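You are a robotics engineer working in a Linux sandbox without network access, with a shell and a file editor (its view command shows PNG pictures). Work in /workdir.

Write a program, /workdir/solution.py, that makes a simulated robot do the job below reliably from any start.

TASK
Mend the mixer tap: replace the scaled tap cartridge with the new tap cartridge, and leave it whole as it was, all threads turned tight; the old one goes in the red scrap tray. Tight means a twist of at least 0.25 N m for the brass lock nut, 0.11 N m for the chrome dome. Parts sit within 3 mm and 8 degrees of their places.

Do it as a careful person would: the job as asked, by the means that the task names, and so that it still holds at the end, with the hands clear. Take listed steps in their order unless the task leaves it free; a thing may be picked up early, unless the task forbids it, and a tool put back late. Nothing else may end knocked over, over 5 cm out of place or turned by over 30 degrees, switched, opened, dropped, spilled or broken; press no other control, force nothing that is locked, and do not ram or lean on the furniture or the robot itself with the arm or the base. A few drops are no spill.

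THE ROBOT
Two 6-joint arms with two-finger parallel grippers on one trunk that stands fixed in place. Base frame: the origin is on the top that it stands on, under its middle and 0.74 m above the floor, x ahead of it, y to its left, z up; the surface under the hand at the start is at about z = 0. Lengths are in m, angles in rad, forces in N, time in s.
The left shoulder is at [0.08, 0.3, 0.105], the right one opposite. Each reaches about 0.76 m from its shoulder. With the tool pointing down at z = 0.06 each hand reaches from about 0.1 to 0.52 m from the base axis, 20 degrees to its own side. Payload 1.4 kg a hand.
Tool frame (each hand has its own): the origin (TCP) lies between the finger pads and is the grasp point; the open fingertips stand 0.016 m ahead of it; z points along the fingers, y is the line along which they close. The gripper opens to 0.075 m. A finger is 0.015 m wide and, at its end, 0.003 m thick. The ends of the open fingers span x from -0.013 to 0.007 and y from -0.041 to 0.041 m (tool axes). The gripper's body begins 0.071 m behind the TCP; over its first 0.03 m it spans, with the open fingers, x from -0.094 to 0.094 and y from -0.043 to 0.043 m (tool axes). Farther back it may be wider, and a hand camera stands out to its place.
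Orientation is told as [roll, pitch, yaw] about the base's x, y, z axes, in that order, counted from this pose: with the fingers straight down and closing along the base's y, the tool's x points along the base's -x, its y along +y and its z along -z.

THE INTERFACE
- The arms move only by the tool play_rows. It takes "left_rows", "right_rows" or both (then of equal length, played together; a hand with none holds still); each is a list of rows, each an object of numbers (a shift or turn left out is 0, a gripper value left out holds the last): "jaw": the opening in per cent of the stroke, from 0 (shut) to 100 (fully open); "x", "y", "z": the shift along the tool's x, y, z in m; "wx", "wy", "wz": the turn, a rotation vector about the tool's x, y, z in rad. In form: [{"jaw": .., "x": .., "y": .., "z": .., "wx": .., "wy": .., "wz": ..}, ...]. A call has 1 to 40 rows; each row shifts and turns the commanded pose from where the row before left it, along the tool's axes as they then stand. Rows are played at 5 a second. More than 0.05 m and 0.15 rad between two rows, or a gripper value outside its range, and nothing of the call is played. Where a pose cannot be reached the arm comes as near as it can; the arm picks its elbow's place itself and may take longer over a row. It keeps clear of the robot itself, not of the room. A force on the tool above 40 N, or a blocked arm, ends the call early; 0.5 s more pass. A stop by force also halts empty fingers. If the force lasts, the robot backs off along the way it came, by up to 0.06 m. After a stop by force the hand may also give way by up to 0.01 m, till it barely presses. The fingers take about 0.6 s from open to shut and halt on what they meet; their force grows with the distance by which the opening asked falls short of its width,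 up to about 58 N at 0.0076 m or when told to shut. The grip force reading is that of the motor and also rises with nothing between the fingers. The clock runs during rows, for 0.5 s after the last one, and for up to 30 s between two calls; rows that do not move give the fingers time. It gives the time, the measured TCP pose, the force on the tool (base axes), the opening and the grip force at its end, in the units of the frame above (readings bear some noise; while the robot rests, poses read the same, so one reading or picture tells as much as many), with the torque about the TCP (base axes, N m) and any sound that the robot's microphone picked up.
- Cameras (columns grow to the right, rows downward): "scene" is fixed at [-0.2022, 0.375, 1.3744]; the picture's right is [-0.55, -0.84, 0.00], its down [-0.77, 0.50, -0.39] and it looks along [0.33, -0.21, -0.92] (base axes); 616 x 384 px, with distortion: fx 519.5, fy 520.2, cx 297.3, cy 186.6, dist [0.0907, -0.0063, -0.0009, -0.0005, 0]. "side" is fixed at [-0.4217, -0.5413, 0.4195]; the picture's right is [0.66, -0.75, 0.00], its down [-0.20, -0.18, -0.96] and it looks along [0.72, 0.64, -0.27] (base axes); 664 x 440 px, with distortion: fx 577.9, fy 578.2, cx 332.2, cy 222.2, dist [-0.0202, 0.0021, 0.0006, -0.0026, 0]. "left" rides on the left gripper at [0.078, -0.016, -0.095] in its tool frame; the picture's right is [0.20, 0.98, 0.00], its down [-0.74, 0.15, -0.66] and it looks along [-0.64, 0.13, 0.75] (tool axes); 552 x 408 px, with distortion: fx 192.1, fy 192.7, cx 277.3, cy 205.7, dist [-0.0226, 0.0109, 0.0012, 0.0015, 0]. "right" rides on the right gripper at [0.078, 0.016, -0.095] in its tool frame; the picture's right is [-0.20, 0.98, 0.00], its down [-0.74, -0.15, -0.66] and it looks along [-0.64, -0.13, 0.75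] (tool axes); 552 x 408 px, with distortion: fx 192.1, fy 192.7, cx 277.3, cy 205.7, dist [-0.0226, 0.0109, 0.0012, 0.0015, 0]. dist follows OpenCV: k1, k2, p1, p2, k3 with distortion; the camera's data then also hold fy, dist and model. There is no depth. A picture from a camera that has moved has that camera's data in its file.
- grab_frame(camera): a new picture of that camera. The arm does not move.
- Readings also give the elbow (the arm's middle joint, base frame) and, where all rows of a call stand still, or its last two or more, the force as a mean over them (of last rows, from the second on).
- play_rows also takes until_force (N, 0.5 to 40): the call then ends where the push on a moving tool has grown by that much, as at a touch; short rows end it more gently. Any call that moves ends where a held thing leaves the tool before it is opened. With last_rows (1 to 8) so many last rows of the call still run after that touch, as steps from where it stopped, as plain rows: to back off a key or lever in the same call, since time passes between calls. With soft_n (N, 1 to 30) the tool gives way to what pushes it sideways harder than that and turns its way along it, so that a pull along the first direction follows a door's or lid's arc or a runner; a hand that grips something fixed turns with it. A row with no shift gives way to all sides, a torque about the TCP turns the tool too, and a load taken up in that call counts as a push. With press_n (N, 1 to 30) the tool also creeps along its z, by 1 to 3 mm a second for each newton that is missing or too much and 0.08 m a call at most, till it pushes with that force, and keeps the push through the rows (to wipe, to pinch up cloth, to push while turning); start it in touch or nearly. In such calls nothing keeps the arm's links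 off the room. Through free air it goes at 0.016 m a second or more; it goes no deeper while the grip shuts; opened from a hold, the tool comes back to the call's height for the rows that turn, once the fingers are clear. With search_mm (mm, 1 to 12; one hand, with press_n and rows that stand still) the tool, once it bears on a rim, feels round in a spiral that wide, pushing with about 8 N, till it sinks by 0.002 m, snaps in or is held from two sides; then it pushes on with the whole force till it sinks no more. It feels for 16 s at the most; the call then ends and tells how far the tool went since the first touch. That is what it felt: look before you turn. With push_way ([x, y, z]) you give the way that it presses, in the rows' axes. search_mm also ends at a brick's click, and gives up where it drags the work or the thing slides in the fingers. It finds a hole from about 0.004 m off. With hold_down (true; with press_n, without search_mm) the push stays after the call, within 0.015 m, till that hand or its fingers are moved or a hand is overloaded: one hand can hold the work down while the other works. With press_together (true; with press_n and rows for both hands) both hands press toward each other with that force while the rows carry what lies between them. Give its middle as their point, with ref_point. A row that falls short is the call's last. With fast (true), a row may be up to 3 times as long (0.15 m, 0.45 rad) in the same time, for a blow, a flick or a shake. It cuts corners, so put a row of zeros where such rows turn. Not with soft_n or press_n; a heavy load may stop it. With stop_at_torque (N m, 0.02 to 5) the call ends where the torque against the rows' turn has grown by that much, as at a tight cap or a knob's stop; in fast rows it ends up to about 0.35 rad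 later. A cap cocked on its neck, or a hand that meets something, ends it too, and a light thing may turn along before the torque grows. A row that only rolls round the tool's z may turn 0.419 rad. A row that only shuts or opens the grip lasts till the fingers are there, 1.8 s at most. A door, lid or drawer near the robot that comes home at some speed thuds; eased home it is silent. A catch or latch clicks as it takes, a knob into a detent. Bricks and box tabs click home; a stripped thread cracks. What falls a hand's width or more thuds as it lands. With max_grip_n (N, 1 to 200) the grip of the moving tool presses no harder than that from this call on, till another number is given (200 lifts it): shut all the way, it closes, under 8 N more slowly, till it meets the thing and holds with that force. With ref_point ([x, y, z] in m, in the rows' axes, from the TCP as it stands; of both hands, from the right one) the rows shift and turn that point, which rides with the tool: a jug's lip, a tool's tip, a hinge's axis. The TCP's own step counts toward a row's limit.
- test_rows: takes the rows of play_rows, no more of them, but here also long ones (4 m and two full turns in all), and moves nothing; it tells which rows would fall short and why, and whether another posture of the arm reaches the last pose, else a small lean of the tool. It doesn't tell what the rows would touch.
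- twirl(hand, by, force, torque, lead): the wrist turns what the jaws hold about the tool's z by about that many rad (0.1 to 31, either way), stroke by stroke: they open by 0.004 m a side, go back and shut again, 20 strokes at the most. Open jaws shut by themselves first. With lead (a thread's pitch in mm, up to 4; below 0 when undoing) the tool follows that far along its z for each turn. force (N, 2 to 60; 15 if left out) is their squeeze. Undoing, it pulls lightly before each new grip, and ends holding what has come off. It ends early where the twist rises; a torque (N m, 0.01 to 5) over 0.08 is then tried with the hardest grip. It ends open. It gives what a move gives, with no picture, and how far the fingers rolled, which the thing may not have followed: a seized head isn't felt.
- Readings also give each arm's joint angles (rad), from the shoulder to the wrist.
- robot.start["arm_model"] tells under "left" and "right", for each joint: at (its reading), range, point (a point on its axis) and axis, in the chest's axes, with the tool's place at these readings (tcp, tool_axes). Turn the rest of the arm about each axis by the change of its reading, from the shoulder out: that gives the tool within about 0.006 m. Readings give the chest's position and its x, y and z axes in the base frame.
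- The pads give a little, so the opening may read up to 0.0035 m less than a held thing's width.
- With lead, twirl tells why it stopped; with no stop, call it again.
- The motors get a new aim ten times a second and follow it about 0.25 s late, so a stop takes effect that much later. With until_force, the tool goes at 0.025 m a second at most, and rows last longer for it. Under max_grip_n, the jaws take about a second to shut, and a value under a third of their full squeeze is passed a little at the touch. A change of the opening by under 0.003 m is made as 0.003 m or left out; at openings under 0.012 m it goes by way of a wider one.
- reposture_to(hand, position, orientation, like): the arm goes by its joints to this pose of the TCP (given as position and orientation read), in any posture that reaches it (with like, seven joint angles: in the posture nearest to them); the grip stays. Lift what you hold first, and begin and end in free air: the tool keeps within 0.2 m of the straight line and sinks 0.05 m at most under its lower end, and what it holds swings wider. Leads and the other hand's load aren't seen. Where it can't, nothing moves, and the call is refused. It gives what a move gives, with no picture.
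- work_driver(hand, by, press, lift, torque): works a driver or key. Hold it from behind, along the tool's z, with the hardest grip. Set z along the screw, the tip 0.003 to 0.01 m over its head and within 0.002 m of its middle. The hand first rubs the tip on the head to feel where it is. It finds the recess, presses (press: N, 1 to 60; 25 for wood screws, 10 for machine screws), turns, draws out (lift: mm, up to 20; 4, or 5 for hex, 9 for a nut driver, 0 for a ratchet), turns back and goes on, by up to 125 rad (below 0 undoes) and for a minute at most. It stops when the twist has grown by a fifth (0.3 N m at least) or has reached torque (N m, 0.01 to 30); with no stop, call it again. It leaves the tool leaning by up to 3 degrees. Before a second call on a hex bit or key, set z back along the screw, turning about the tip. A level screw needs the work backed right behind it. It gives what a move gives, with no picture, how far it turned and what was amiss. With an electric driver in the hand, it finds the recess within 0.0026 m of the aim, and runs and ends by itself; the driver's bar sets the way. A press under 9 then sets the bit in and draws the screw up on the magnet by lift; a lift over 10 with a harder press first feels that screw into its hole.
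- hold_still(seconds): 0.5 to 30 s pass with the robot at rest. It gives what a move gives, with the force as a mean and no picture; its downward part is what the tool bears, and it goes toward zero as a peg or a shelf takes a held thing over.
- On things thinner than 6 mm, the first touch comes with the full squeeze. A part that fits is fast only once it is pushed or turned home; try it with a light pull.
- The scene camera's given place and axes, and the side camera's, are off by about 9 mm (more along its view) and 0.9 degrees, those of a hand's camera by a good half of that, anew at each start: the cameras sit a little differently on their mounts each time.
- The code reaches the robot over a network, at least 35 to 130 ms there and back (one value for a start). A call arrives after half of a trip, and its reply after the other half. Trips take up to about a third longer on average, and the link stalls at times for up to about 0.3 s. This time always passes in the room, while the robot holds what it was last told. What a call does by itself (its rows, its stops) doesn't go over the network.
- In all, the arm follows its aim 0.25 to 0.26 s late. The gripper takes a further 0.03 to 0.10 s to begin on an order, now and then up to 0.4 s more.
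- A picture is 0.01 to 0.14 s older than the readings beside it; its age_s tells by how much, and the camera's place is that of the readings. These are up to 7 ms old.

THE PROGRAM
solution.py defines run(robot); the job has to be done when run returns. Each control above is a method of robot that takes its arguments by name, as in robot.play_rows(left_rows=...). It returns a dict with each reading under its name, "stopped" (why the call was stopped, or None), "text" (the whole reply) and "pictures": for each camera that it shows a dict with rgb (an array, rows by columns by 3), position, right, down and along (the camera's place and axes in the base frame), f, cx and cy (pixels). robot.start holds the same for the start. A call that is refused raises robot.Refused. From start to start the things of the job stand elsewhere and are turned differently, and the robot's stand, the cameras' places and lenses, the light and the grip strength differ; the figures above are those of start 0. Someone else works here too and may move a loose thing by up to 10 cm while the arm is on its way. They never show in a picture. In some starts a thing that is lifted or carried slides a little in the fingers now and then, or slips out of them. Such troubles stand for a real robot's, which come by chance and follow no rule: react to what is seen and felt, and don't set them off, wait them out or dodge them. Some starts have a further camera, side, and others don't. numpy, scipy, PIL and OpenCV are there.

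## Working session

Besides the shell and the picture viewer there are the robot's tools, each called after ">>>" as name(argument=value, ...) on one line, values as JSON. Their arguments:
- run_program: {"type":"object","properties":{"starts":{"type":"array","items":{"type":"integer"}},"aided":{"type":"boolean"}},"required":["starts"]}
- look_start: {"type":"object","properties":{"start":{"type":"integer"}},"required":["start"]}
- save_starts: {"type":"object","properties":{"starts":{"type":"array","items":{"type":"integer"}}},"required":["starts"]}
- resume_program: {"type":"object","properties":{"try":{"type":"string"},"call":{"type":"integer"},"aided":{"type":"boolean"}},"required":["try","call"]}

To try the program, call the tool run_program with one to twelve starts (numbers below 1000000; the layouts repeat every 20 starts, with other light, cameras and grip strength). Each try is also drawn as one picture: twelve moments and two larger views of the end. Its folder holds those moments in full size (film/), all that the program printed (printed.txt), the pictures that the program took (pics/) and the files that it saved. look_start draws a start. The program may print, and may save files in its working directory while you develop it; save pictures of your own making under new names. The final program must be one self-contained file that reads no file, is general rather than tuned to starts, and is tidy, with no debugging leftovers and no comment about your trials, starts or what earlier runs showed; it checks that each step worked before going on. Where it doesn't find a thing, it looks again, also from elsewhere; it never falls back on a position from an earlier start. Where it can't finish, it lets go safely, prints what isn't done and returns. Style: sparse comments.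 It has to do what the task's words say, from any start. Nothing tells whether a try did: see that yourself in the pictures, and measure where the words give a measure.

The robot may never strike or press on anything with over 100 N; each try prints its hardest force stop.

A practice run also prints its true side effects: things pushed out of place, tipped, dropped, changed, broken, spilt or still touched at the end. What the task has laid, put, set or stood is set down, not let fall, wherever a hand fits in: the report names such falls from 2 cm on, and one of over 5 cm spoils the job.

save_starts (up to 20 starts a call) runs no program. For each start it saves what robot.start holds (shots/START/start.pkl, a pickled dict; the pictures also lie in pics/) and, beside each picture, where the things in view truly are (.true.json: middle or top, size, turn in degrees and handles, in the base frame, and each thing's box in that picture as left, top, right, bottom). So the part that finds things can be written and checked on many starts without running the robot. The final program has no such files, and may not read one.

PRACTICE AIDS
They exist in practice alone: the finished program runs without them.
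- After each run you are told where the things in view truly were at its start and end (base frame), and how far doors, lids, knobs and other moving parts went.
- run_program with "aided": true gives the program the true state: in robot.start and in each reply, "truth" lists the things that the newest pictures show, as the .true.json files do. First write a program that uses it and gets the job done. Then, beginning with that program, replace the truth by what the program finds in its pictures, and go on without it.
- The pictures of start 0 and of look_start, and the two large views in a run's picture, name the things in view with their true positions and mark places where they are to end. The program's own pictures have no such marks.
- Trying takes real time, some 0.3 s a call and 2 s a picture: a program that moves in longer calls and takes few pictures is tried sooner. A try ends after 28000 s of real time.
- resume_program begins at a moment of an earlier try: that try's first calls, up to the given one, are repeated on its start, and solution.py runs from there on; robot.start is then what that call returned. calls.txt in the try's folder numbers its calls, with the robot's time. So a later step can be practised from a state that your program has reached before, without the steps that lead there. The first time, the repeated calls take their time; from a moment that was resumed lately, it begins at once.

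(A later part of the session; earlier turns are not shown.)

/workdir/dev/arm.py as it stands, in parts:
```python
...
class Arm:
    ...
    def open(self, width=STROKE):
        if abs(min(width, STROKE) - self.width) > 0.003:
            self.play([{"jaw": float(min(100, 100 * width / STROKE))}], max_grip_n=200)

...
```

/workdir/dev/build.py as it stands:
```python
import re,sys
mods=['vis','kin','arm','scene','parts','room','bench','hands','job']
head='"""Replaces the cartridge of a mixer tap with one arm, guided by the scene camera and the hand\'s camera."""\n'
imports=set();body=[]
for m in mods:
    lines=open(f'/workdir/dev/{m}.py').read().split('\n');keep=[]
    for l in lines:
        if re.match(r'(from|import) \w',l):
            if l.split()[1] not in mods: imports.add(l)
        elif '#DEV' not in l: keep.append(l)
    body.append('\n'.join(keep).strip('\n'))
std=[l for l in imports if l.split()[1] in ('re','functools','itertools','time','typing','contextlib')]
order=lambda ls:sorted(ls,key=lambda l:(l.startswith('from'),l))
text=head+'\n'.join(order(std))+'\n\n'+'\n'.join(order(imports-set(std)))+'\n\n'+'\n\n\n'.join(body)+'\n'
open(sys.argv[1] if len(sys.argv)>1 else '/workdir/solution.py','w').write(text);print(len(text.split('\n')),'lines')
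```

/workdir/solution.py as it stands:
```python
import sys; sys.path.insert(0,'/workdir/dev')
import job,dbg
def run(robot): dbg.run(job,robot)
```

>>> run_program(starts=[241,242,244,246,248,251,253,255,256,254,247,263], aided=true)

```text
start 241: the program ran to its end; ended at 670 s after 511 calls; force stops 0; side effects: none; picture: runs/043_start241/film.png
truly, at the start (base frame, m): new tap cartridge middle [0.047, 0.111, 0.032], turned 89.0 degrees; chrome dome middle [0.099, -0.075, 0.085], turned 75.0 degrees; tap lever middle [0.126, -0.082, 0.117], turned 75.0 degrees; red scrap tray top [0.277, 0.217, 0.004], turned -124.0 degrees; red scrap tray middle [0.277, 0.217, 0.014], turned 56.0 degrees
truly, at the end (base frame, m): new tap cartridge middle [0.1, -0.075, 0.088], turned 75.0 degrees; chrome dome middle [0.099, -0.075, 0.085], turned -173.0 degrees; tap lever middle [0.127, -0.081, 0.117], turned 77.0 degrees; scaled tap cartridge middle [0.277, 0.217, 0.036], turned -45.0 degrees; red scrap tray top [0.277, 0.217, 0.004], turned -124.0 degrees; red scrap tray middle [0.277, 0.217, 0.014], turned 56.0 degrees

start 242: the program ran to its end; ended at 648 s after 428 calls; force stops 0; side effects: none; picture: runs/043_start242/film.png
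truly, at the start (base frame, m): new tap cartridge middle [0.11, 0.105, 0.032], turned 4.0 degrees; chrome dome middle [0.12, -0.147, 0.085], turned 75.0 degrees; tap lever middle [0.147, -0.155, 0.117], turned 75.0 degrees; red scrap tray top [0.209, 0.061, 0.004], turned -108.0 degrees; red scrap tray middle [0.209, 0.061, 0.014], turned 72.0 degrees
truly, at the end (base frame, m): new tap cartridge middle [0.121, -0.148, 0.088], turned 76.0 degrees; chrome dome middle [0.12, -0.147, 0.085], turned 96.0 degrees; tap lever middle [0.147, -0.155, 0.117], turned 74.0 degrees; scaled tap cartridge middle [0.209, 0.062, 0.036], turned 120.0 degrees; red scrap tray top [0.209, 0.061, 0.004], turned -108.0 degrees; red scrap tray middle [0.209, 0.061, 0.014], turned 72.0 degrees; leaflet middle [-0.173, -0.36, 0.133], turned 82.0 degrees

start 244: the program ran to its end; ended at 679 s after 453 calls; force stops 0; side effects: none; picture: runs/043_start244/film.png
truly, at the start (base frame, m): new tap cartridge middle [0.193, 0.011, 0.032], turned -155.0 degrees; chrome dome middle [0.228, -0.162, 0.085], turned 91.0 degrees; tap lever middle [0.256, -0.161, 0.117], turned 91.0 degrees; red scrap tray top [0.246, 0.133, 0.004], turned -109.0 degrees; red scrap tray middle [0.246, 0.133, 0.014], turned 71.0 degrees
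truly, at the end (base frame, m): new tap cartridge middle [0.229, -0.162, 0.088], turned 90.0 degrees; chrome dome middle [0.228, -0.162, 0.085], turned 110.0 degrees; tap lever middle [0.256, -0.162, 0.117], turned 90.0 degrees; scaled tap cartridge middle [0.253, 0.134, 0.036], turned 46.0 degrees; red scrap tray top [0.246, 0.133, 0.004], turned -109.0 degrees; red scrap tray middle [0.246, 0.133, 0.014], turned 71.0 degrees; leaflet middle [-0.142, -0.379, 0.133], turned 90.0 degrees

start 246: the program ran to its end; ended at 697 s after 437 calls; force stops 0; side effects: none; picture: runs/043_start246/film.png
truly, at the start (base frame, m): new tap cartridge middle [0.153, -0.041, 0.032], turned -4.0 degrees; chrome dome middle [0.159, -0.207, 0.085], turned 85.0 degrees; tap lever middle [0.187, -0.21, 0.117], turned 85.0 degrees; red scrap tray top [0.267, 0.009, 0.004], turned -99.0 degrees; red scrap tray middle [0.267, 0.009, 0.014], turned 81.0 degrees
truly, at the end (base frame, m): new tap cartridge middle [0.16, -0.208, 0.088], turned 84.0 degrees; chrome dome middle [0.159, -0.207, 0.085], turned -125.0 degrees; tap lever middle [0.187, -0.208, 0.117], turned 89.0 degrees; scaled tap cartridge middle [0.269, 0.01, 0.036], turned 84.0 degrees; red scrap tray top [0.267, 0.009, 0.004], turned -99.0 degrees; red scrap tray middle [0.267, 0.009, 0.014], turned 81.0 degrees; leaflet middle [-0.138, -0.276, 0.133], turned 84.0 degrees

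start 248: the program ran to its end; ended at 659 s after 485 calls; force stops 0; side effects: none; picture: runs/043_start248/film.png
truly, at the start (base frame, m): new tap cartridge middle [0.145, -0.155, 0.032], turned 96.0 degrees; chrome dome middle [0.267, -0.173, 0.085], turned 95.0 degrees; tap lever middle [0.296, -0.171, 0.117], turned 95.0 degrees; red scrap tray top [0.152, 0.123, 0.004], turned -117.0 degrees; red scrap tray middle [0.152, 0.123, 0.014], turned 63.0 degrees
truly, at the end (base frame, m): new tap cartridge middle [0.269, -0.173, 0.088], turned 95.0 degrees; chrome dome middle [0.267, -0.173, 0.085], turned 168.0 degrees; tap lever middle [0.296, -0.17, 0.117], turned 96.0 degrees; scaled tap cartridge middle [0.155, 0.123, 0.036], turned 79.0 degrees; red scrap tray top [0.152, 0.123, 0.004], turned -117.0 degrees; red scrap tray middle [0.152, 0.123, 0.014], turned 63.0 degrees; leaflet middle [-0.137, -0.354, 0.133], turned 95.0 degrees

start 251: the program ran to its end; ended at 653 s after 486 calls; force stops 0; side effects: none; picture: runs/043_start251/film.png
truly, at the start (base frame, m): new tap cartridge middle [0.084, -0.019, 0.032], turned 75.0 degrees; chrome dome middle [0.187, -0.195, 0.085], turned 91.0 degrees; tap lever middle [0.215, -0.194, 0.117], turned 91.0 degrees; red scrap tray top [0.258, 0.0, 0.004], turned -88.0 degrees; red scrap tray middle [0.258, 0.0, 0.014], turned 92.0 degrees
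truly, at the end (base frame, m): new tap cartridge middle [0.189, -0.195, 0.088], turned 91.0 degrees; chrome dome middle [0.187, -0.195, 0.085], turned 113.0 degrees; tap lever middle [0.215, -0.194, 0.117], turned 91.0 degrees; scaled tap cartridge middle [0.259, 0.002, 0.036], turned 106.0 degrees; red scrap tray top [0.258, 0.0, 0.004], turned -88.0 degrees; red scrap tray middle [0.258, 0.0, 0.014], turned 92.0 degrees; leaflet middle [-0.132, -0.44, 0.133], turned 98.0 degrees

start 253: the program ran to its end; ended at 654 s after 435 calls; force stops 0; side effects: none; picture: runs/043_start253/film.png
truly, at the start (base frame, m): new tap cartridge middle [0.244, -0.045, 0.032], turned -125.0 degrees; chrome dome middle [0.139, -0.146, 0.085], turned 93.0 degrees; tap lever middle [0.168, -0.145, 0.117], turned 93.0 degrees; red scrap tray top [0.219, 0.137, 0.004], turned -69.0 degrees; red scrap tray middle [0.219, 0.137, 0.014], turned 111.0 degrees
truly, at the end (base frame, m): new tap cartridge middle [0.141, -0.146, 0.088], turned 93.0 degrees; chrome dome middle [0.139, -0.146, 0.085], turned -165.0 degrees; tap lever middle [0.168, -0.145, 0.117], turned 93.0 degrees; scaled tap cartridge middle [0.221, 0.133, 0.036], turned 49.0 degrees; red scrap tray top [0.219, 0.137, 0.004], turned -69.0 degrees; red scrap tray middle [0.219, 0.137, 0.014], turned 111.0 degrees; leaflet middle [-0.15, -0.4, 0.133], turned 100.0 degrees

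start 255: the program ran to its end; ended at 617 s after 456 calls; force stops 0; side effects: none; picture: runs/043_start255/film.png
truly, at the start (base frame, m): new tap cartridge middle [0.354, 0.017, 0.032], turned -137.0 degrees; chrome dome middle [0.233, -0.12, 0.085], turned 83.0 degrees; tap lever middle [0.261, -0.124, 0.117], turned 83.0 degrees; red scrap tray top [0.245, 0.196, 0.004], turned -61.0 degrees; red scrap tray middle [0.245, 0.196, 0.014], turned 119.0 degrees
truly, at the end (base frame, m): new tap cartridge middle [0.234, -0.12, 0.088], turned 84.0 degrees; chrome dome middle [0.233, -0.12, 0.085], turned 151.0 degrees; tap lever middle [0.261, -0.124, 0.117], turned 83.0 degrees; scaled tap cartridge middle [0.243, 0.2, 0.036], turned -171.0 degrees; red scrap tray top [0.245, 0.196, 0.004], turned -61.0 degrees; red scrap tray middle [0.245, 0.196, 0.014], turned 119.0 degrees

start 256: the program ran to its end; ended at 952 s after 740 calls; force stops 0; side effects: none; picture: runs/043_start256/film.png
truly, at the start (base frame, m): new tap cartridge middle [0.074, 0.144, 0.032], turned -130.0 degrees; chrome dome middle [0.033, -0.111, 0.085], turned 59.0 degrees; tap lever middle [0.058, -0.126, 0.117], turned 59.0 degrees; red scrap tray top [0.243, 0.03, 0.004], turned -91.0 degrees; red scrap tray middle [0.243, 0.03, 0.014], turned 89.0 degrees
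truly, at the end (base frame, m): new tap cartridge middle [0.034, -0.112, 0.088], turned 58.0 degrees; chrome dome middle [0.033, -0.111, 0.085], turned 85.0 degrees; tap lever middle [0.058, -0.126, 0.117], turned 60.0 degrees; scaled tap cartridge middle [0.25, 0.025, 0.036], turned 29.0 degrees; red scrap tray top [0.243, 0.03, 0.004], turned -91.0 degrees; red scrap tray middle [0.243, 0.03, 0.014], turned 89.0 degrees; leaflet middle [-0.319, -0.095, 0.133], turned 55.0 degrees

start 254: the program ran to its end; ended at 802 s after 548 calls; force stops 0; side effects: none; picture: runs/043_start254/film.png
truly, at the start (base frame, m): new tap cartridge middle [0.023, -0.168, 0.032], turned -54.0 degrees; chrome dome middle [0.127, -0.148, 0.085], turned 94.0 degrees; tap lever middle [0.156, -0.146, 0.117], turned 94.0 degrees; red scrap tray top [0.161, 0.089, 0.004], turned -114.0 degrees; red scrap tray middle [0.161, 0.089, 0.014], turned 66.0 degrees
truly, at the end (base frame, m): new tap cartridge middle [0.129, -0.148, 0.088], turned 94.0 degrees; chrome dome middle [0.127, -0.148, 0.085], turned 144.0 degrees; tap lever middle [0.156, -0.146, 0.117], turned 95.0 degrees; scaled tap cartridge middle [0.157, 0.091, 0.036], turned 169.0 degrees; red scrap tray top [0.161, 0.089, 0.004], turned -114.0 degrees; red scrap tray middle [0.161, 0.089, 0.014], turned 66.0 degrees

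start 247: the program ran to its end; ended at 730 s after 588 calls; force stops 0; side effects: none; picture: runs/043_start247/film.png
truly, at the start (base frame, m): new tap cartridge middle [0.08, 0.147, 0.032], turned -145.0 degrees; chrome dome middle [0.113, -0.061, 0.085], turned 84.0 degrees; tap lever middle [0.142, -0.063, 0.117], turned 84.0 degrees; red scrap tray top [0.192, 0.129, 0.004], turned -119.0 degrees; red scrap tray middle [0.192, 0.129, 0.014], turned 61.0 degrees
truly, at the end (base frame, m): new tap cartridge middle [0.115, -0.061, 0.088], turned 85.0 degrees; chrome dome middle [0.113, -0.061, 0.085], turned -95.0 degrees; tap lever middle [0.142, -0.063, 0.117], turned 84.0 degrees; scaled tap cartridge middle [0.19, 0.137, 0.036], turned 174.0 degrees; red scrap tray top [0.192, 0.129, 0.004], turned -119.0 degrees; red scrap tray middle [0.192, 0.129, 0.014], turned 61.0 degrees

start 263: the program ran to its end; ended at 733 s after 481 calls; force stops 0; side effects: none; picture: runs/043_start263/film.png
truly, at the start (base frame, m): new tap cartridge middle [0.074, 0.13, 0.032], turned 8.0 degrees; chrome dome middle [0.138, -0.005, 0.085], turned 59.0 degrees; tap lever middle [0.162, -0.02, 0.117], turned 59.0 degrees; red scrap tray top [0.287, 0.112, 0.004], turned -135.0 degrees; red scrap tray middle [0.287, 0.112, 0.014], turned 45.0 degrees
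truly, at the end (base frame, m): new tap cartridge middle [0.139, -0.006, 0.088], turned 59.0 degrees; chrome dome middle [0.138, -0.005, 0.085], turned 82.0 degrees; tap lever middle [0.163, -0.02, 0.117], turned 60.0 degrees; scaled tap cartridge middle [0.286, 0.112, 0.036], turned 75.0 degrees; red scrap tray top [0.287, 0.112, 0.004], turned -135.0 degrees; red scrap tray middle [0.287, 0.112, 0.014], turned 45.0 degrees
```

```bash
cd /workdir; dev/so 043; mkdir -p dev/v043; cp dev/{vis,kin,arm,scene,parts,room,bench,hands,job}.py dev/v043/; python dev/build.py dev/v043/solution.py; ls runs/043_start246; cat runs/043_start246/printed.txt
```

```text
--- 043_start241 509 == END t667.5 cpu17
--- 043_start242 426 == END t645.2 cpu15
--- 043_start244 451 == END t677.0 cpu21
201 stop row 8: the held thing left the tool
202 !!SETBACK the lock nut slipped
215 -> hunt lock nut true[11.1 -107.2 0] tilt0 yaw-125
--- 043_start246 435 == END t694.2 cpu16
--- 043_start247 586 == END t727.5 cpu29
253 stop row 8: the held thing left the tool
254 !!SETBACK the new slipped
267 -> hunt new true[-28.5 147.7 0] tilt0 yaw57
--- 043_start248 483 == END t656.6 cpu20
213 -> pick lock nut False
225 -> hunt lock nut true[171.5 -47.1 0] tilt0 yaw-18
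--- 043_start251 484 == END t650.9 cpu17
--- 043_start253 433 == END t651.4 cpu18
107 stop row 5: the held thing left the tool
108 !!SETBACK the lock nut slipped
118 -> hunt lock nut true[0.9 -1.1 77] tilt6 yaw148
--- 043_start254 546 == END t800.1 cpu21
--- 043_start255 454 == END t615.3 cpu15
--- 043_start256 738 == END t950.0 cpu29
584 -> hunt dome true[32.5 136.2 0] tilt0 yaw16
--- 043_start263 479 == END t730.7 cpu25
16 stop row 1: the held thing left the tool
176 -> hunt new true[-102.1 138.7 0] tilt0 yaw-57
1869 lines
calls.txt
film
film.png
job_0000_attempt.pk
job_0009_attempt.pk
job_0009_pull_out.pk
job_0021_park.pk
job_0030_attempt.pk
job_0030_unscrew.pk
job_0067_park.pk
job_0077_attempt.pk
job_0077_unscrew.pk
job_0131_park.pk
job_0141_attempt.pk
job_0141_pull_out.pk
job_0156_scrap.pk
job_0169_attempt.pk
job_0169_fetch.pk
job_0169_press_in.pk
job_0190_offer.pk
job_0212_attempt.pk
job_0212_fetch.pk
job_0212_screw_on.pk
job_0229_offer.pk
job_0315_attempt.pk
job_0315_fetch.pk
job_0315_screw_on.pk
job_0327_offer.pk
job_0398_attempt.pk
job_0398_fetch.pk
job_0398_press_in.pk
job_0415_offer.pk
job_0432_attempt.pk
log.txt
my_0003.pkl
my_0006.pkl
my_0009.pkl
my_0013.pkl
my_0015.pkl
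my_0017.pkl
my_0024.pkl
my_0034.pkl
my_0036.pkl
my_0038.pkl
my_0043.pkl
my_0047.pkl
my_0054.pkl
my_0061.pkl
my_0063.pkl
my_0071.pkl
my_0080.pkl
my_0082.pkl
my_0087.pkl
my_0090.pkl
my_0097.pkl
my_0099.pkl
my_0106.pkl
my_0109.pkl
my_0116.pkl
my_0118.pkl
my_0125.pkl
my_0127.pkl
my_0135.pkl
my_0146.pkl
my_0148.pkl
my_0151.pkl
my_0160.pkl
my_0161.pkl
my_0173.pkl
my_0176.pkl
my_0180.pkl
my_0183.pkl
my_0185.pkl
my_0187.pkl
my_0190.pkl
my_0193.pkl
my_0196.pkl
my_0201.pkl
my_0212.pkl
my_0217.pkl
my_0220.pkl
my_0222.pkl
my_0226.pkl
my_0229.pkl
my_0233.pkl
my_0236.pkl
my_0238.pkl
my_0252.pkl
my_0255.pkl
my_0269.pkl
my_0281.pkl
my_0293.pkl
my_0305.pkl
my_0315.pkl
my_0319.pkl
my_0322.pkl
my_0324.pkl
my_0327.pkl
my_0331.pkl
my_0334.pkl
my_0351.pkl
my_0365.pkl
my_0377.pkl
my_0380.pkl
my_0383.pkl
my_0398.pkl
my_0401.pkl
my_0405.pkl
my_0408.pkl
my_0410.pkl
my_0412.pkl
my_0415.pkl
my_0418.pkl
my_0421.pkl
my_0432.pkl
pics
printed.txt
solution.py
```

```bash
cd /workdir; dev/f 043_start246 410 435 | cut -c1-190; python dev/build.py; python -c "import solution"
```

```text
410 fetch/pick LOOK 65 p[116.9 101 17.7] tilt[-0.7 -0.1] yaw-13.3 shift [-0.6 0.6 -0.6]
410 -> sight lever True 0.75 p[121 99.8 0.2] tilt[0 0]^ yaw-32 true[119.9 97.6 0] tilt0 yaw-31
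411 s p[118 100.2 17.3] tilt[-0.1 0.3] yaw-13.9 off [0.1 0.3 0.4] F [0.8 0.9 0.7] w 0.068
412 fetch/pick LOOK 64 p[118.1 100.3 17.2] tilt[-0.2 0.3] yaw-13.9 shift [0.1 0.1 -0.1]
412 -> sight lever True 0.76 p[121 99.7 -0] tilt[0 0]^ yaw-32 true[119.9 97.6 0] tilt0 yaw-31
413 take/grip p[117.9 100.2 17.2] tilt[0.1 0.3] yaw-14.4 off [0.2 0.4 0.5] F [0 -0.4 0.1] w 0.0411
414 fetch/pick p[117 99.3 34.2] tilt[-0.2 -0.1] yaw-14.6 off [0.9 0.8 3] F [0 -0.7 -2.2] w 0.0411
414 -> pick lever True
415 fetch/check_hold LOOK 61 p[117.7 99.3 34.1] tilt[-0.1 -0.1] yaw-14.6 shift [0.7 -0 -0]
415 -> check_hold lever True 0.53 hold p[-3.3 -0 17.5] tilt[0.1 0] yaw17.8 at p[120.8 98.5 16.7] tilt[0 0.1]^ yaw-32.5 true[119 96.5 16] tilt0 yaw-31
417 offer/travel p[-1.4 -2.1 152.6] tilt[0.2 -0.3] yaw17.4 off [-1.7 1.1 -1.1] F [1.8 -0.3 -0.1] w 0.0411
418 offer/check_hold LOOK 158 p[-1.1 -3 151.1] tilt[0.5 -0.3] yaw17.2 shift [0.3 -0.9 -1.5]
418 -> check_hold lever True 0.51 hold p[-3.4 -0 17.7] tilt[0.2 0] yaw17.6 at p[2.4 -2.1 133.4] tilt[-0.7 0.3]^ yaw-0.3 true[-0.2 -3 134] tilt1 yaw1
419 s p[-3.2 -1.4 150.6] tilt[-0.4 0] yaw18.2 off [0 0.3 0.2] F [-1.3 -0.1 -0.7] w 0.0411
420 press_in/offer p[-2.7 -0.1 141.9] tilt[0.1 0.4] yaw17.7 off [-0.5 -0.9 -0.2] F [2.1 0.5 -0.8] w 0.0411
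421 offer/centre LOOK 154 p[-3.3 -0.8 141.7] tilt[0.1 0.3] yaw17.8 shift [-0.7 -0.7 -0.2]
422 offer/sink p[-2.4 -0.6 135] tilt[0.3 0.3] yaw17.8 off [-0.8 -0.4 -2.4] F [0.1 -0.2 0.8] w 0.0411
423 offer/sink p[-2.1 -1.4 126.7] tilt[0.5 0.1] yaw17.8 off [-1.1 0.3 -0.9] F [-0.1 0.5 -0.3] w 0.0411
424 offer/sink p[-2.1 -1.2 121] tilt[0.6 0.2] yaw17.8 off [-1.1 0.1 -3.5] F [0.9 0.3 4.1] w 0.0411
425 offer/sink p[-2 -1.2 120.7] tilt[1.1 0.6] yaw17.8 off [-1.2 0.1 -6.5] F [3 0.5 8.7] w 0.0411
425 -> sink lever 0.1026
426 attempt/press_in p[-2 -1.5 119.3] tilt[1.6 1.1] yaw17.7 off [-1.2 0.4 -17] F [2.6 -1.2 20.8] w 0.0409
427 attempt/press_in p[-2.5 -1.9 120.3] tilt[0.4 -0.1] yaw17.8 off [-0.7 0.9 -1.7] F [-0.1 -1.9 -0.7] w 0.0407
428 attempt/press_in p[-3.1 -1.9 116] tilt[1.4 0.8] yaw17.7 off [-0.1 0.9 -21.8] F [2.6 -0.9 26.3] w 0.0407
429 !!TEXT heard: snap
429 attempt/press_in p[-2.1 -1.7 119] tilt[0.8 0.4] yaw17.6 off [-1.1 0.7 -3.6] F [0.2 -2.1 -0.9] w 0.0407
432 leave/seated LOOK 160 p[-2.2 -0.8 160] tilt[0.8 0.3] yaw17.8 shift [0.1 0.2 0.5]
432 -> seated lever True [0.4556 0.002] true[-0.4 -0.5 104] tilt0 yaw4
435 clear/travel p[92 -148.3 141] tilt[0 -0.1] yaw-15 off [-2.6 0.5 -1] F [0.6 -0.2 2] w 0.0748

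1869 lines
```

>>> run_program(starts=[260,269,270,277,278,279,265,272,276,274,261,268])

```text
start 260: the program ran to its end; ended at 664 s after 476 calls; force stops 0; side effects: none; picture: runs/044_start260/film.png
truly, at the start (base frame, m): new tap cartridge middle [0.077, -0.149, 0.032], turned -18.0 degrees; chrome dome middle [0.186, 0.114, 0.085], turned -101.0 degrees; tap lever middle [0.158, 0.119, 0.117], turned -101.0 degrees; red scrap tray top [0.218, -0.092, 0.004], turned 112.0 degrees; leaflet middle [0.456, 0.233, 0.133], turned -112.0 degrees; red scrap tray middle [0.218, -0.092, 0.014], turned -68.0 degrees
truly, at the end (base frame, m): new tap cartridge middle [0.184, 0.114, 0.088], turned -101.0 degrees; chrome dome middle [0.186, 0.114, 0.085], turned -88.0 degrees; tap lever middle [0.158, 0.119, 0.117], turned -100.0 degrees; scaled tap cartridge middle [0.214, -0.094, 0.036], turned -161.0 degrees; red scrap tray top [0.218, -0.092, 0.004], turned 112.0 degrees; leaflet middle [0.456, 0.233, 0.133], turned -112.0 degrees; red scrap tray middle [0.218, -0.092, 0.014], turned -68.0 degrees

start 269: the program ran to its end; ended at 631 s after 427 calls; force stops 0; side effects: none; picture: runs/044_start269/film.png
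truly, at the start (base frame, m): new tap cartridge middle [0.148, -0.023, 0.032], turned 97.0 degrees; chrome dome middle [0.135, 0.114, 0.085], turned -79.0 degrees; tap lever middle [0.107, 0.108, 0.117], turned -79.0 degrees; red scrap tray top [0.12, -0.137, 0.004], turned 84.0 degrees; leaflet middle [0.401, 0.302, 0.133], turned -93.0 degrees; red scrap tray middle [0.12, -0.137, 0.014], turned -96.0 degrees
truly, at the end (base frame, m): new tap cartridge middle [0.134, 0.113, 0.088], turned -79.0 degrees; chrome dome middle [0.135, 0.114, 0.085], turned -103.0 degrees; tap lever middle [0.107, 0.109, 0.117], turned -80.0 degrees; scaled tap cartridge middle [0.12, -0.136, 0.036], turned -63.0 degrees; red scrap tray top [0.12, -0.137, 0.004], turned 84.0 degrees; leaflet middle [0.401, 0.302, 0.133], turned -93.0 degrees; red scrap tray middle [0.12, -0.137, 0.014], turned -96.0 degrees

start 270: the program ran to its end; ended at 658 s after 434 calls; force stops 0; side effects: none; picture: runs/044_start270/film.png
truly, at the start (base frame, m): new tap cartridge middle [0.174, -0.019, 0.032], turned -60.0 degrees; chrome dome middle [0.142, 0.106, 0.085], turned -98.0 degrees; tap lever middle [0.114, 0.11, 0.117], turned -98.0 degrees; red scrap tray top [0.143, -0.149, 0.004], turned -114.0 degrees; leaflet middle [0.395, 0.204, 0.133], turned -90.0 degrees; red scrap tray middle [0.143, -0.149, 0.014], turned 66.0 degrees
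truly, at the end (base frame, m): new tap cartridge middle [0.141, 0.106, 0.088], turned -98.0 degrees; chrome dome middle [0.142, 0.106, 0.085], turned -23.0 degrees; tap lever middle [0.114, 0.111, 0.117], turned -100.0 degrees; scaled tap cartridge middle [0.145, -0.148, 0.036], turned -52.0 degrees; red scrap tray top [0.143, -0.149, 0.004], turned -114.0 degrees; leaflet middle [0.395, 0.204, 0.133], turned -90.0 degrees; red scrap tray middle [0.143, -0.149, 0.014], turned 66.0 degrees

start 277: the program ran to its end; ended at 645 s after 435 calls; force stops 0; side effects: none; picture: runs/044_start277/film.png
truly, at the start (base frame, m): new tap cartridge middle [0.083, -0.049, 0.032], turned 176.0 degrees; chrome dome middle [0.142, 0.091, 0.085], turned -91.0 degrees; tap lever middle [0.114, 0.092, 0.117], turned -91.0 degrees; red scrap tray top [0.232, -0.16, 0.004], turned 50.0 degrees; leaflet middle [0.48, 0.177, 0.133], turned -77.0 degrees; red scrap tray middle [0.232, -0.16, 0.014], turned -130.0 degrees
truly, at the end (base frame, m): new tap cartridge middle [0.14, 0.091, 0.088], turned -90.0 degrees; chrome dome middle [0.142, 0.091, 0.085], turned 34.0 degrees; tap lever middle [0.114, 0.091, 0.117], turned -90.0 degrees; scaled tap cartridge middle [0.232, -0.16, 0.036], turned -61.0 degrees; red scrap tray top [0.232, -0.16, 0.004], turned 50.0 degrees; red scrap tray middle [0.232, -0.16, 0.014], turned -130.0 degrees

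start 278: the program ran to its end; ended at 764 s after 506 calls; force stops 0; side effects: none; picture: runs/044_start278/film.png
truly, at the start (base frame, m): new tap cartridge middle [0.128, -0.111, 0.032], turned -107.0 degrees; chrome dome middle [0.181, 0.104, 0.085], turned -102.0 degrees; tap lever middle [0.153, 0.11, 0.117], turned -102.0 degrees; red scrap tray top [0.249, -0.192, 0.004], turned 62.0 degrees; leaflet middle [0.48, 0.172, 0.133], turned -111.0 degrees; red scrap tray middle [0.249, -0.192, 0.014], turned -118.0 degrees
truly, at the end (base frame, m): new tap cartridge middle [0.18, 0.105, 0.088], turned -102.0 degrees; chrome dome middle [0.181, 0.104, 0.085], turned -15.0 degrees; tap lever middle [0.153, 0.11, 0.117], turned -101.0 degrees; scaled tap cartridge middle [0.253, -0.197, 0.036], turned 33.0 degrees; red scrap tray top [0.249, -0.192, 0.004], turned 62.0 degrees; red scrap tray middle [0.249, -0.192, 0.014], turned -118.0 degrees; leaflet middle [0.48, 0.172, 0.133], turned -111.0 degrees

start 279: the program ran to its end; ended at 630 s after 445 calls; force stops 0; side effects: none; picture: runs/044_start279/film.png
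truly, at the start (base frame, m): new tap cartridge middle [0.074, -0.065, 0.032], turned 46.0 degrees; chrome dome middle [0.194, -0.196, 0.085], turned 102.0 degrees; tap lever middle [0.222, -0.19, 0.117], turned 102.0 degrees; red scrap tray top [0.21, 0.073, 0.004], turned -170.0 degrees; red scrap tray middle [0.21, 0.073, 0.014], turned 10.0 degrees
truly, at the end (base frame, m): new tap cartridge middle [0.196, -0.196, 0.088], turned 103.0 degrees; chrome dome middle [0.194, -0.196, 0.085], turned 131.0 degrees; tap lever middle [0.222, -0.189, 0.117], turned 102.0 degrees; scaled tap cartridge middle [0.209, 0.074, 0.036], turned 147.0 degrees; red scrap tray top [0.21, 0.073, 0.004], turned -170.0 degrees; red scrap tray middle [0.21, 0.073, 0.014], turned 10.0 degrees

start 265: the program ran to its end; ended at 642 s after 429 calls; force stops 0; side effects: none; picture: runs/044_start265/film.png
truly, at the start (base frame, m): new tap cartridge middle [0.074, -0.058, 0.032], turned 132.0 degrees; chrome dome middle [0.172, -0.195, 0.085], turned 89.0 degrees; tap lever middle [0.201, -0.196, 0.117], turned 89.0 degrees; red scrap tray top [0.212, 0.009, 0.004], turned 113.0 degrees; red scrap tray middle [0.212, 0.009, 0.014], turned -67.0 degrees
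truly, at the end (base frame, m): new tap cartridge middle [0.174, -0.195, 0.088], turned 90.0 degrees; chrome dome middle [0.172, -0.195, 0.085], turned 50.0 degrees; tap lever middle [0.201, -0.195, 0.117], turned 90.0 degrees; scaled tap cartridge middle [0.21, 0.011, 0.036], turned 104.0 degrees; red scrap tray top [0.212, 0.009, 0.004], turned 113.0 degrees; red scrap tray middle [0.212, 0.009, 0.014], turned -67.0 degrees

start 272: the program ran to its end; ended at 720 s after 525 calls; force stops 0; side effects: none; picture: runs/044_start272/film.png
truly, at the start (base frame, m): new tap cartridge middle [0.212, -0.051, 0.032], turned -1.0 degrees; chrome dome middle [0.069, -0.108, 0.085], turned 51.0 degrees; tap lever middle [0.091, -0.126, 0.117], turned 51.0 degrees; red scrap tray top [0.34, 0.107, 0.004], turned -130.0 degrees; red scrap tray middle [0.34, 0.107, 0.014], turned 50.0 degrees
truly, at the end (base frame, m): new tap cartridge middle [0.07, -0.108, 0.088], turned 51.0 degrees; chrome dome middle [0.069, -0.108, 0.085], turned 88.0 degrees; tap lever middle [0.091, -0.125, 0.117], turned 52.0 degrees; scaled tap cartridge middle [0.344, 0.106, 0.036], turned 66.0 degrees; red scrap tray top [0.34, 0.107, 0.004], turned -130.0 degrees; red scrap tray middle [0.34, 0.107, 0.014], turned 50.0 degrees

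start 276: the program ran to its end; ended at 846 s after 638 calls; force stops 0; side effects: none; picture: runs/044_start276/film.png
truly, at the start (base frame, m): new tap cartridge middle [0.074, 0.144, 0.032], turned -130.0 degrees; chrome dome middle [0.033, -0.111, 0.085], turned 59.0 degrees; tap lever middle [0.058, -0.126, 0.117], turned 59.0 degrees; red scrap tray top [0.243, 0.03, 0.004], turned -91.0 degrees; red scrap tray middle [0.243, 0.03, 0.014], turned 89.0 degrees
truly, at the end (base frame, m): new tap cartridge middle [0.034, -0.112, 0.088], turned 59.0 degrees; chrome dome middle [0.033, -0.111, 0.085], turned 136.0 degrees; tap lever middle [0.058, -0.125, 0.117], turned 60.0 degrees; scaled tap cartridge middle [0.247, 0.026, 0.036], turned 29.0 degrees; red scrap tray top [0.244, 0.03, 0.004], turned -91.0 degrees; red scrap tray middle [0.244, 0.03, 0.014], turned 89.0 degrees

start 274: the program ran to its end; ended at 798 s after 623 calls; force stops 0; side effects: none; picture: runs/044_start274/film.png
truly, at the start (base frame, m): new tap cartridge middle [0.023, -0.168, 0.032], turned -54.0 degrees; chrome dome middle [0.127, -0.148, 0.085], turned 94.0 degrees; tap lever middle [0.156, -0.146, 0.117], turned 94.0 degrees; red scrap tray top [0.161, 0.089, 0.004], turned -114.0 degrees; red scrap tray middle [0.161, 0.089, 0.014], turned 66.0 degrees
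truly, at the end (base frame, m): new tap cartridge middle [0.129, -0.148, 0.088], turned 94.0 degrees; chrome dome middle [0.127, -0.148, 0.085], turned 130.0 degrees; tap lever middle [0.156, -0.147, 0.117], turned 94.0 degrees; scaled tap cartridge middle [0.159, 0.089, 0.036], turned 170.0 degrees; red scrap tray top [0.161, 0.089, 0.004], turned -114.0 degrees; red scrap tray middle [0.161, 0.089, 0.014], turned 66.0 degrees; leaflet middle [-0.17, -0.348, 0.133], turned 81.0 degrees

start 261: the program ran to its end; ended at 695 s after 519 calls; force stops 0; side effects: none; picture: runs/044_start261/film.png
truly, at the start (base frame, m): new tap cartridge middle [0.047, 0.111, 0.032], turned 89.0 degrees; chrome dome middle [0.099, -0.075, 0.085], turned 75.0 degrees; tap lever middle [0.126, -0.082, 0.117], turned 75.0 degrees; red scrap tray top [0.277, 0.217, 0.004], turned -124.0 degrees; red scrap tray middle [0.277, 0.217, 0.014], turned 56.0 degrees
truly, at the end (base frame, m): new tap cartridge middle [0.1, -0.075, 0.088], turned 75.0 degrees; chrome dome middle [0.099, -0.075, 0.085], turned -173.0 degrees; tap lever middle [0.127, -0.081, 0.118], turned 77.0 degrees; scaled tap cartridge middle [0.286, 0.259, 0.034], turned -33.0 degrees; red scrap tray top [0.277, 0.217, 0.004], turned -124.0 degrees; red scrap tray middle [0.277, 0.217, 0.014], turned 56.0 degrees

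start 268: the program ran to its end; ended at 630 s after 438 calls; force stops 0; side effects: none; picture: runs/044_start268/film.png
truly, at the start (base frame, m): new tap cartridge middle [0.145, -0.155, 0.032], turned 96.0 degrees; chrome dome middle [0.267, -0.173, 0.085], turned 95.0 degrees; tap lever middle [0.296, -0.171, 0.117], turned 95.0 degrees; red scrap tray top [0.152, 0.123, 0.004], turned -117.0 degrees; red scrap tray middle [0.152, 0.123, 0.014], turned 63.0 degrees
truly, at the end (base frame, m): new tap cartridge middle [0.269, -0.173, 0.088], turned 95.0 degrees; chrome dome middle [0.267, -0.173, 0.085], turned -29.0 degrees; tap lever middle [0.296, -0.17, 0.117], turned 95.0 degrees; scaled tap cartridge middle [0.148, 0.125, 0.036], turned 154.0 degrees; red scrap tray top [0.152, 0.123, 0.004], turned -117.0 degrees; red scrap tray middle [0.152, 0.123, 0.014], turned 63.0 degrees; leaflet middle [-0.137, -0.354, 0.133], turned 95.0 degrees
```

View /workdir/runs/044_start261/film.png

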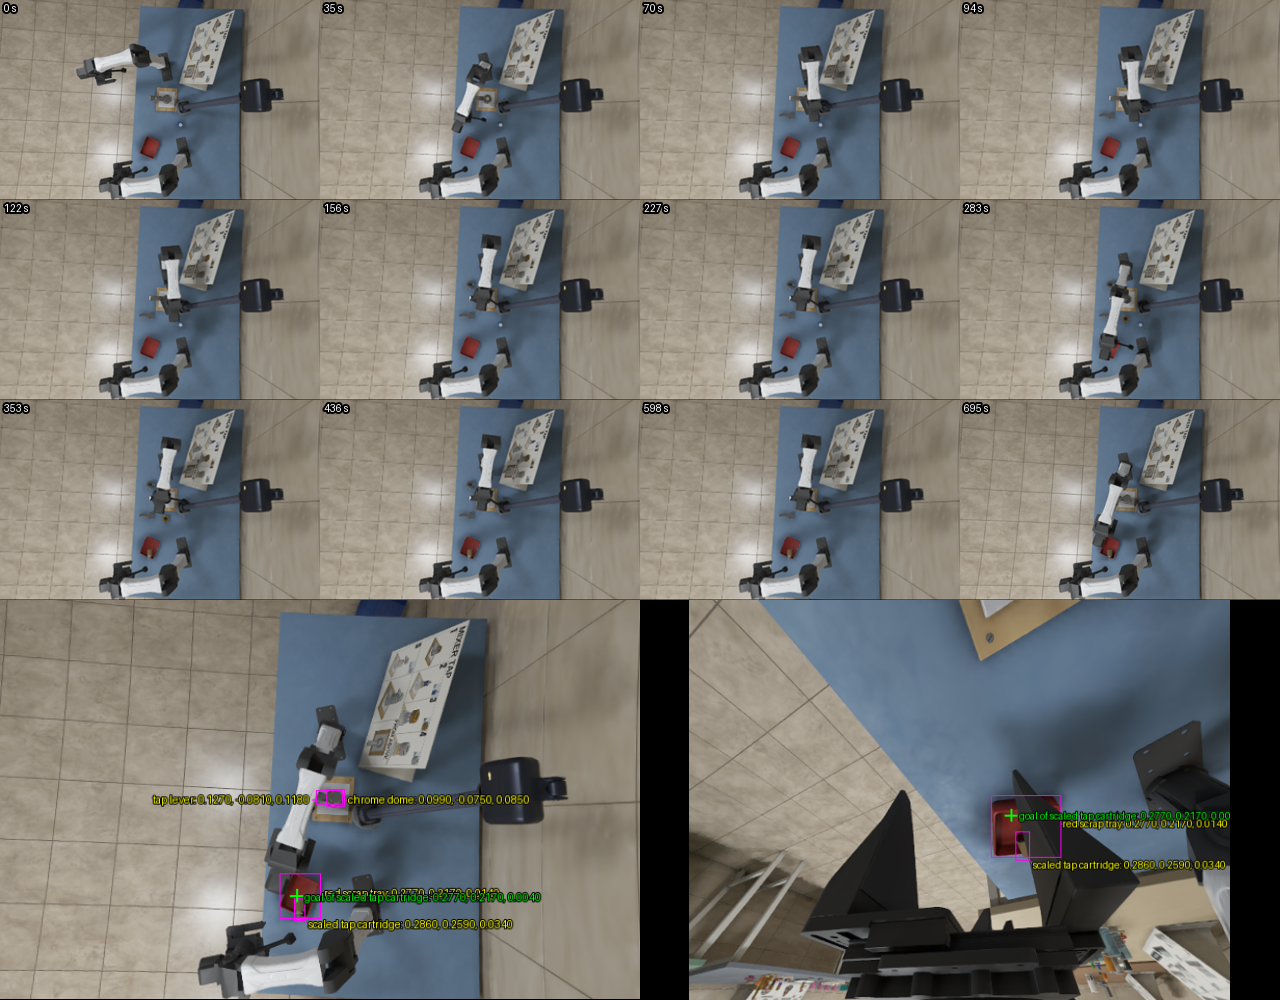

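```bash
cd /workdir; cp solution.py dev/v043/solution_ran044.py; head -c 600 runs/044_start261/calls.txt; grep -n -i -E "stop|left the" runs/044_start261/calls.txt | cut -c1-200 | head; ls runs/044_start261/pics | grep png | tr '\n' ' '
```

```text
1 1.5 s test_rows
2 8.5 s play_rows
3 8.6 s grab_frame
4 8.9 s test_rows
5 11.9 s play_rows
6 11.9 s grab_frame
7 12.3 s test_rows
8 17.9 s play_rows
9 17.9 s grab_frame
10 19.2 s play_rows
11 19.3 s test_rows
12 20.7 s play_rows
13 20.7 s grab_frame
14 22.1 s play_rows
15 22.2 s grab_frame
16 23.8 s play_rows
17 25.0 s play_rows
18 26.1 s play_rows
19 26.3 s test_rows
20 34.9 s play_rows
21 35.0 s grab_frame
22 36.3 s play_rows
23 37.5 s play_rows
24 38.5 s play_rows
25 39.2 s play_rows
26 40.2 s play_rows
27 41.4 s play_rows
28 42.8 s play_rows
29 42.9 s test_rows
30 46.9 s play_rows
31 46.9000_left.png 000_right.png 000_scene.png 000_side.png 004_right.png 007_right.png 011_right.png 015_right.png 017_right.png 025_right.png 037_right.png 039_right.png 041_right.png 043_right.png 045_right.png 052_right.png 055_right.png 062_right.png 071_right.png 080_right.png 089_right.png 098_right.png 108_right.png 110_right.png 117_right.png 119_right.png 125_right.png 129_right.png 137_right.png 140_right.png 149_right.png 157_right.png 160_right.png 168_right.png 176_right.png 184_right.png 194_right.png 196_right.png 206_right.png 207_right.png 216_right.png 219_right.png 222_right.png 225_right.png 229_right.png 232_right.png 235_right.png 239_right.png 241_right.png 244_right.png 248_right.png 251_right.png 253_right.png 257_right.png 270_right.png 274_right.png 277_right.png 279_right.png 284_right.png 287_right.png 290_right.png 293_right.png 295_right.png 301_right.png 308_right.png 310_right.png 321_right.png 331_right.png 343_right.png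 352_right.png 355_right.png 365_right.png 367_right.png 377_right.png 386_right.png 402_right.png 405_right.png 412_right.png 416_right.png 419_right.png 423_right.png 428_right.png 431_right.png 434_right.png 437_right.png 439_right.png 443_right.png 458_right.png 460_right.png 469_right.png 471_right.png 483_right.png 485_right.png 494_right.png 497_right.png 507_right.png 518_right.png 521_right.png 525_right.png 527_right.png 530_right.png 534_right.png 537_right.png 541_right.png 547_right.png 550_right.png 564_right.png 
```

```bash
cd /workdir; n=$(grep -m1 "== scrap" runs/043_start241/log.txt | cut -d' ' -f1); awk -v n=$n '$1>=n && $1<=n+14' runs/043_start241/log.txt | cut -c1-200; python -c "
from PIL import Image
im=Image.new('RGB',(552*3,408))
for i,n in enumerate((206,207,216)): im.paste(Image.open(f'runs/044_start261/pics/{n}_right.png'),(552*i,0))
im.save('/tmp/o.png')"; grep -h "set_down/check_hold\|scrap/set_down" runs/0{36,39,43}_*/log.txt | grep scrap | sed 's/.*tilt\(\[[^]]*\]\).*/\1/' | tr '\n' ' '
```

```text
189 pull_out/lift_off t282.7 p[-0.4, 2.6, 157.0] tilt[0.3, -0.0] yaw90.1 off [0.1, -1.7, -0.9] F [-0.6, 0.4, -1.2] Mz -0.03 w 0.0082 g 41.1
189 == scrap t282.7 cpu7
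192 over_tray/travel t294.6 p[96.3, 317.2, 110.6] tilt[2.0, 14.4] yaw-30.6 off [-1.1, 2.0, 1.4] F [-1.8, -5.3, -2.4] Mz 0.0 w 0.0082 g 41.2
193 take_off/scrap LOOK 92 p[96.2, 316.5, 112.7] tilt[1.8, 14.5] yaw-30.6 shift [-0.0, -0.7, 2.0]
193 -> sight_tray p[99.1, 328.6, 0.0] tilt[0.0, 0.0]^ yaw70.7 true[96.4 328.1 0] tilt0 yaw-19
194 set_down/check_hold LOOK 91 p[96.5, 317.5, 113.2] tilt[1.8, 14.7] yaw-30.6 shift [0.2, 1.1, 0.5]
194 -> check_hold scaled cartridge True 0.41 hold p[-0.4, 0.0, 66.3] tilt[-1.6, 0.0] yaw90.0 at p[98.9, 334.1, 49.1] tilt[-0.4, -15.5]^ yaw-118.9 true[95.9 326.0 41] tilt14 yaw-119
195 set_down/sink t297.1 p[98.4, 318.9, 104.3] tilt[1.5, 13.7] yaw-30.8 off [-0.3, 0.1, -0.3] F [-2.0, -3.9, -1.9] Mz 0.01 w 0.0082 g 41.4
196 set_down/sink t298.3 p[97.4, 320.4, 94.5] tilt[1.3, 12.8] yaw-30.6 off [0.7, -1.3, 0.7] F [-0.4, 0.2, 0.7] Mz -0.01 w 0.0082 g 41.3
197 set_down/sink t299.9 p[98.3, 318.3, 79.0] tilt[1.2, 10.6] yaw-30.4 off [-0.2, 0.7, 6.5] F [1.0, 4.7, 1.6] Mz -0.03 w 0.0082 g 41.2
198 set_down/sink t301.5 p[97.4, 317.7, 74.5] tilt[1.4, 11.7] yaw-30.5 off [0.7, 1.3, -4.5] F [-0.7, -2.6, 0.6] Mz 0.06 w 0.0082 g 40.3
199 set_down/sink t302.9 p[98.1, 318.6, 74.6] tilt[1.5, 12.1] yaw-30.6 off [-0.0, 0.4, -9.1] F [0.2, 1.2, 0.1] Mz 0.03 w 0.0082 g 40.5
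199 -> sink scaled cartridge 0.0059
200 scrap/set_down t304.2 p[98.5, 318.9, 74.6] tilt[1.4, 11.7] yaw-30.5 off [-0.4, 0.1, -1.0] F [-0.6, -0.9, 1.3] Mz 0.03 w 0.0082 g 41.3
201 let_go/open t305.1 p[97.9, 319.0, 74.6] tilt[1.5, 11.8] yaw-30.5 off [0.2, 0.0, -1.1] F [1.4, -0.6, 0.8] Mz -0.01 w 0.0281 g 0.3
202 set_down/withdraw t306.3 p[97.5, 315.0, 104.1] tilt[1.6, 12.4] yaw-30.6 off [-0.2, -1.1, -2.8] F [-2.1, -2.6, -0.7] Mz 0.02 w 0.0281 g 0.0
202 == attempt t306.3 cpu8
202 == press_in new cartridge t306.3 cpu8
202 == fetch new cartridge t306.3 cpu8
203 locate/open t307.5 p[97.5, 315.0, 105.4] tilt[1.6, 12.4] yaw-30.6 off [-0.2, -1.1, -4.1] F [-1.7, -3.2, -1.0] Mz 0.02 w 0.0749 g 0.1
[-0.3, 0.5] [1.6, 11.9] [-0.1, -0.1] [0.1, 0.4] [-5.8, 9.2] [-0.2, -0.3] [-0.3, 0.6] [-0.1, -0.3] [0.3, 0.3] [-0.0, 0.1] [-0.3, 0.2] [-0.3, -0.1] [0.0, -0.0] [0.1, 0.2] [-0.1, -0.1] [-0.1, -0.1] [-0.4, 5.8] [0.1, 0.0] [0.1, -0.2] [-0.3, -0.1] [-3.2, 4.4] [-0.2, 0.1] [-0.4, 0.1] [-0.1, -0.1] [1.4, 11.7] [-0.1, -0.0] [0.3, 0.1] [-0.0, 0.4] [-0.2, 0.5] [-0.2, 0.3] [0.2, 0.3] [-0.1, -0.1] [0.3, -0.2] [1.3, 5.5] [0.1, 0.2] [0.1, 0.2] 
```

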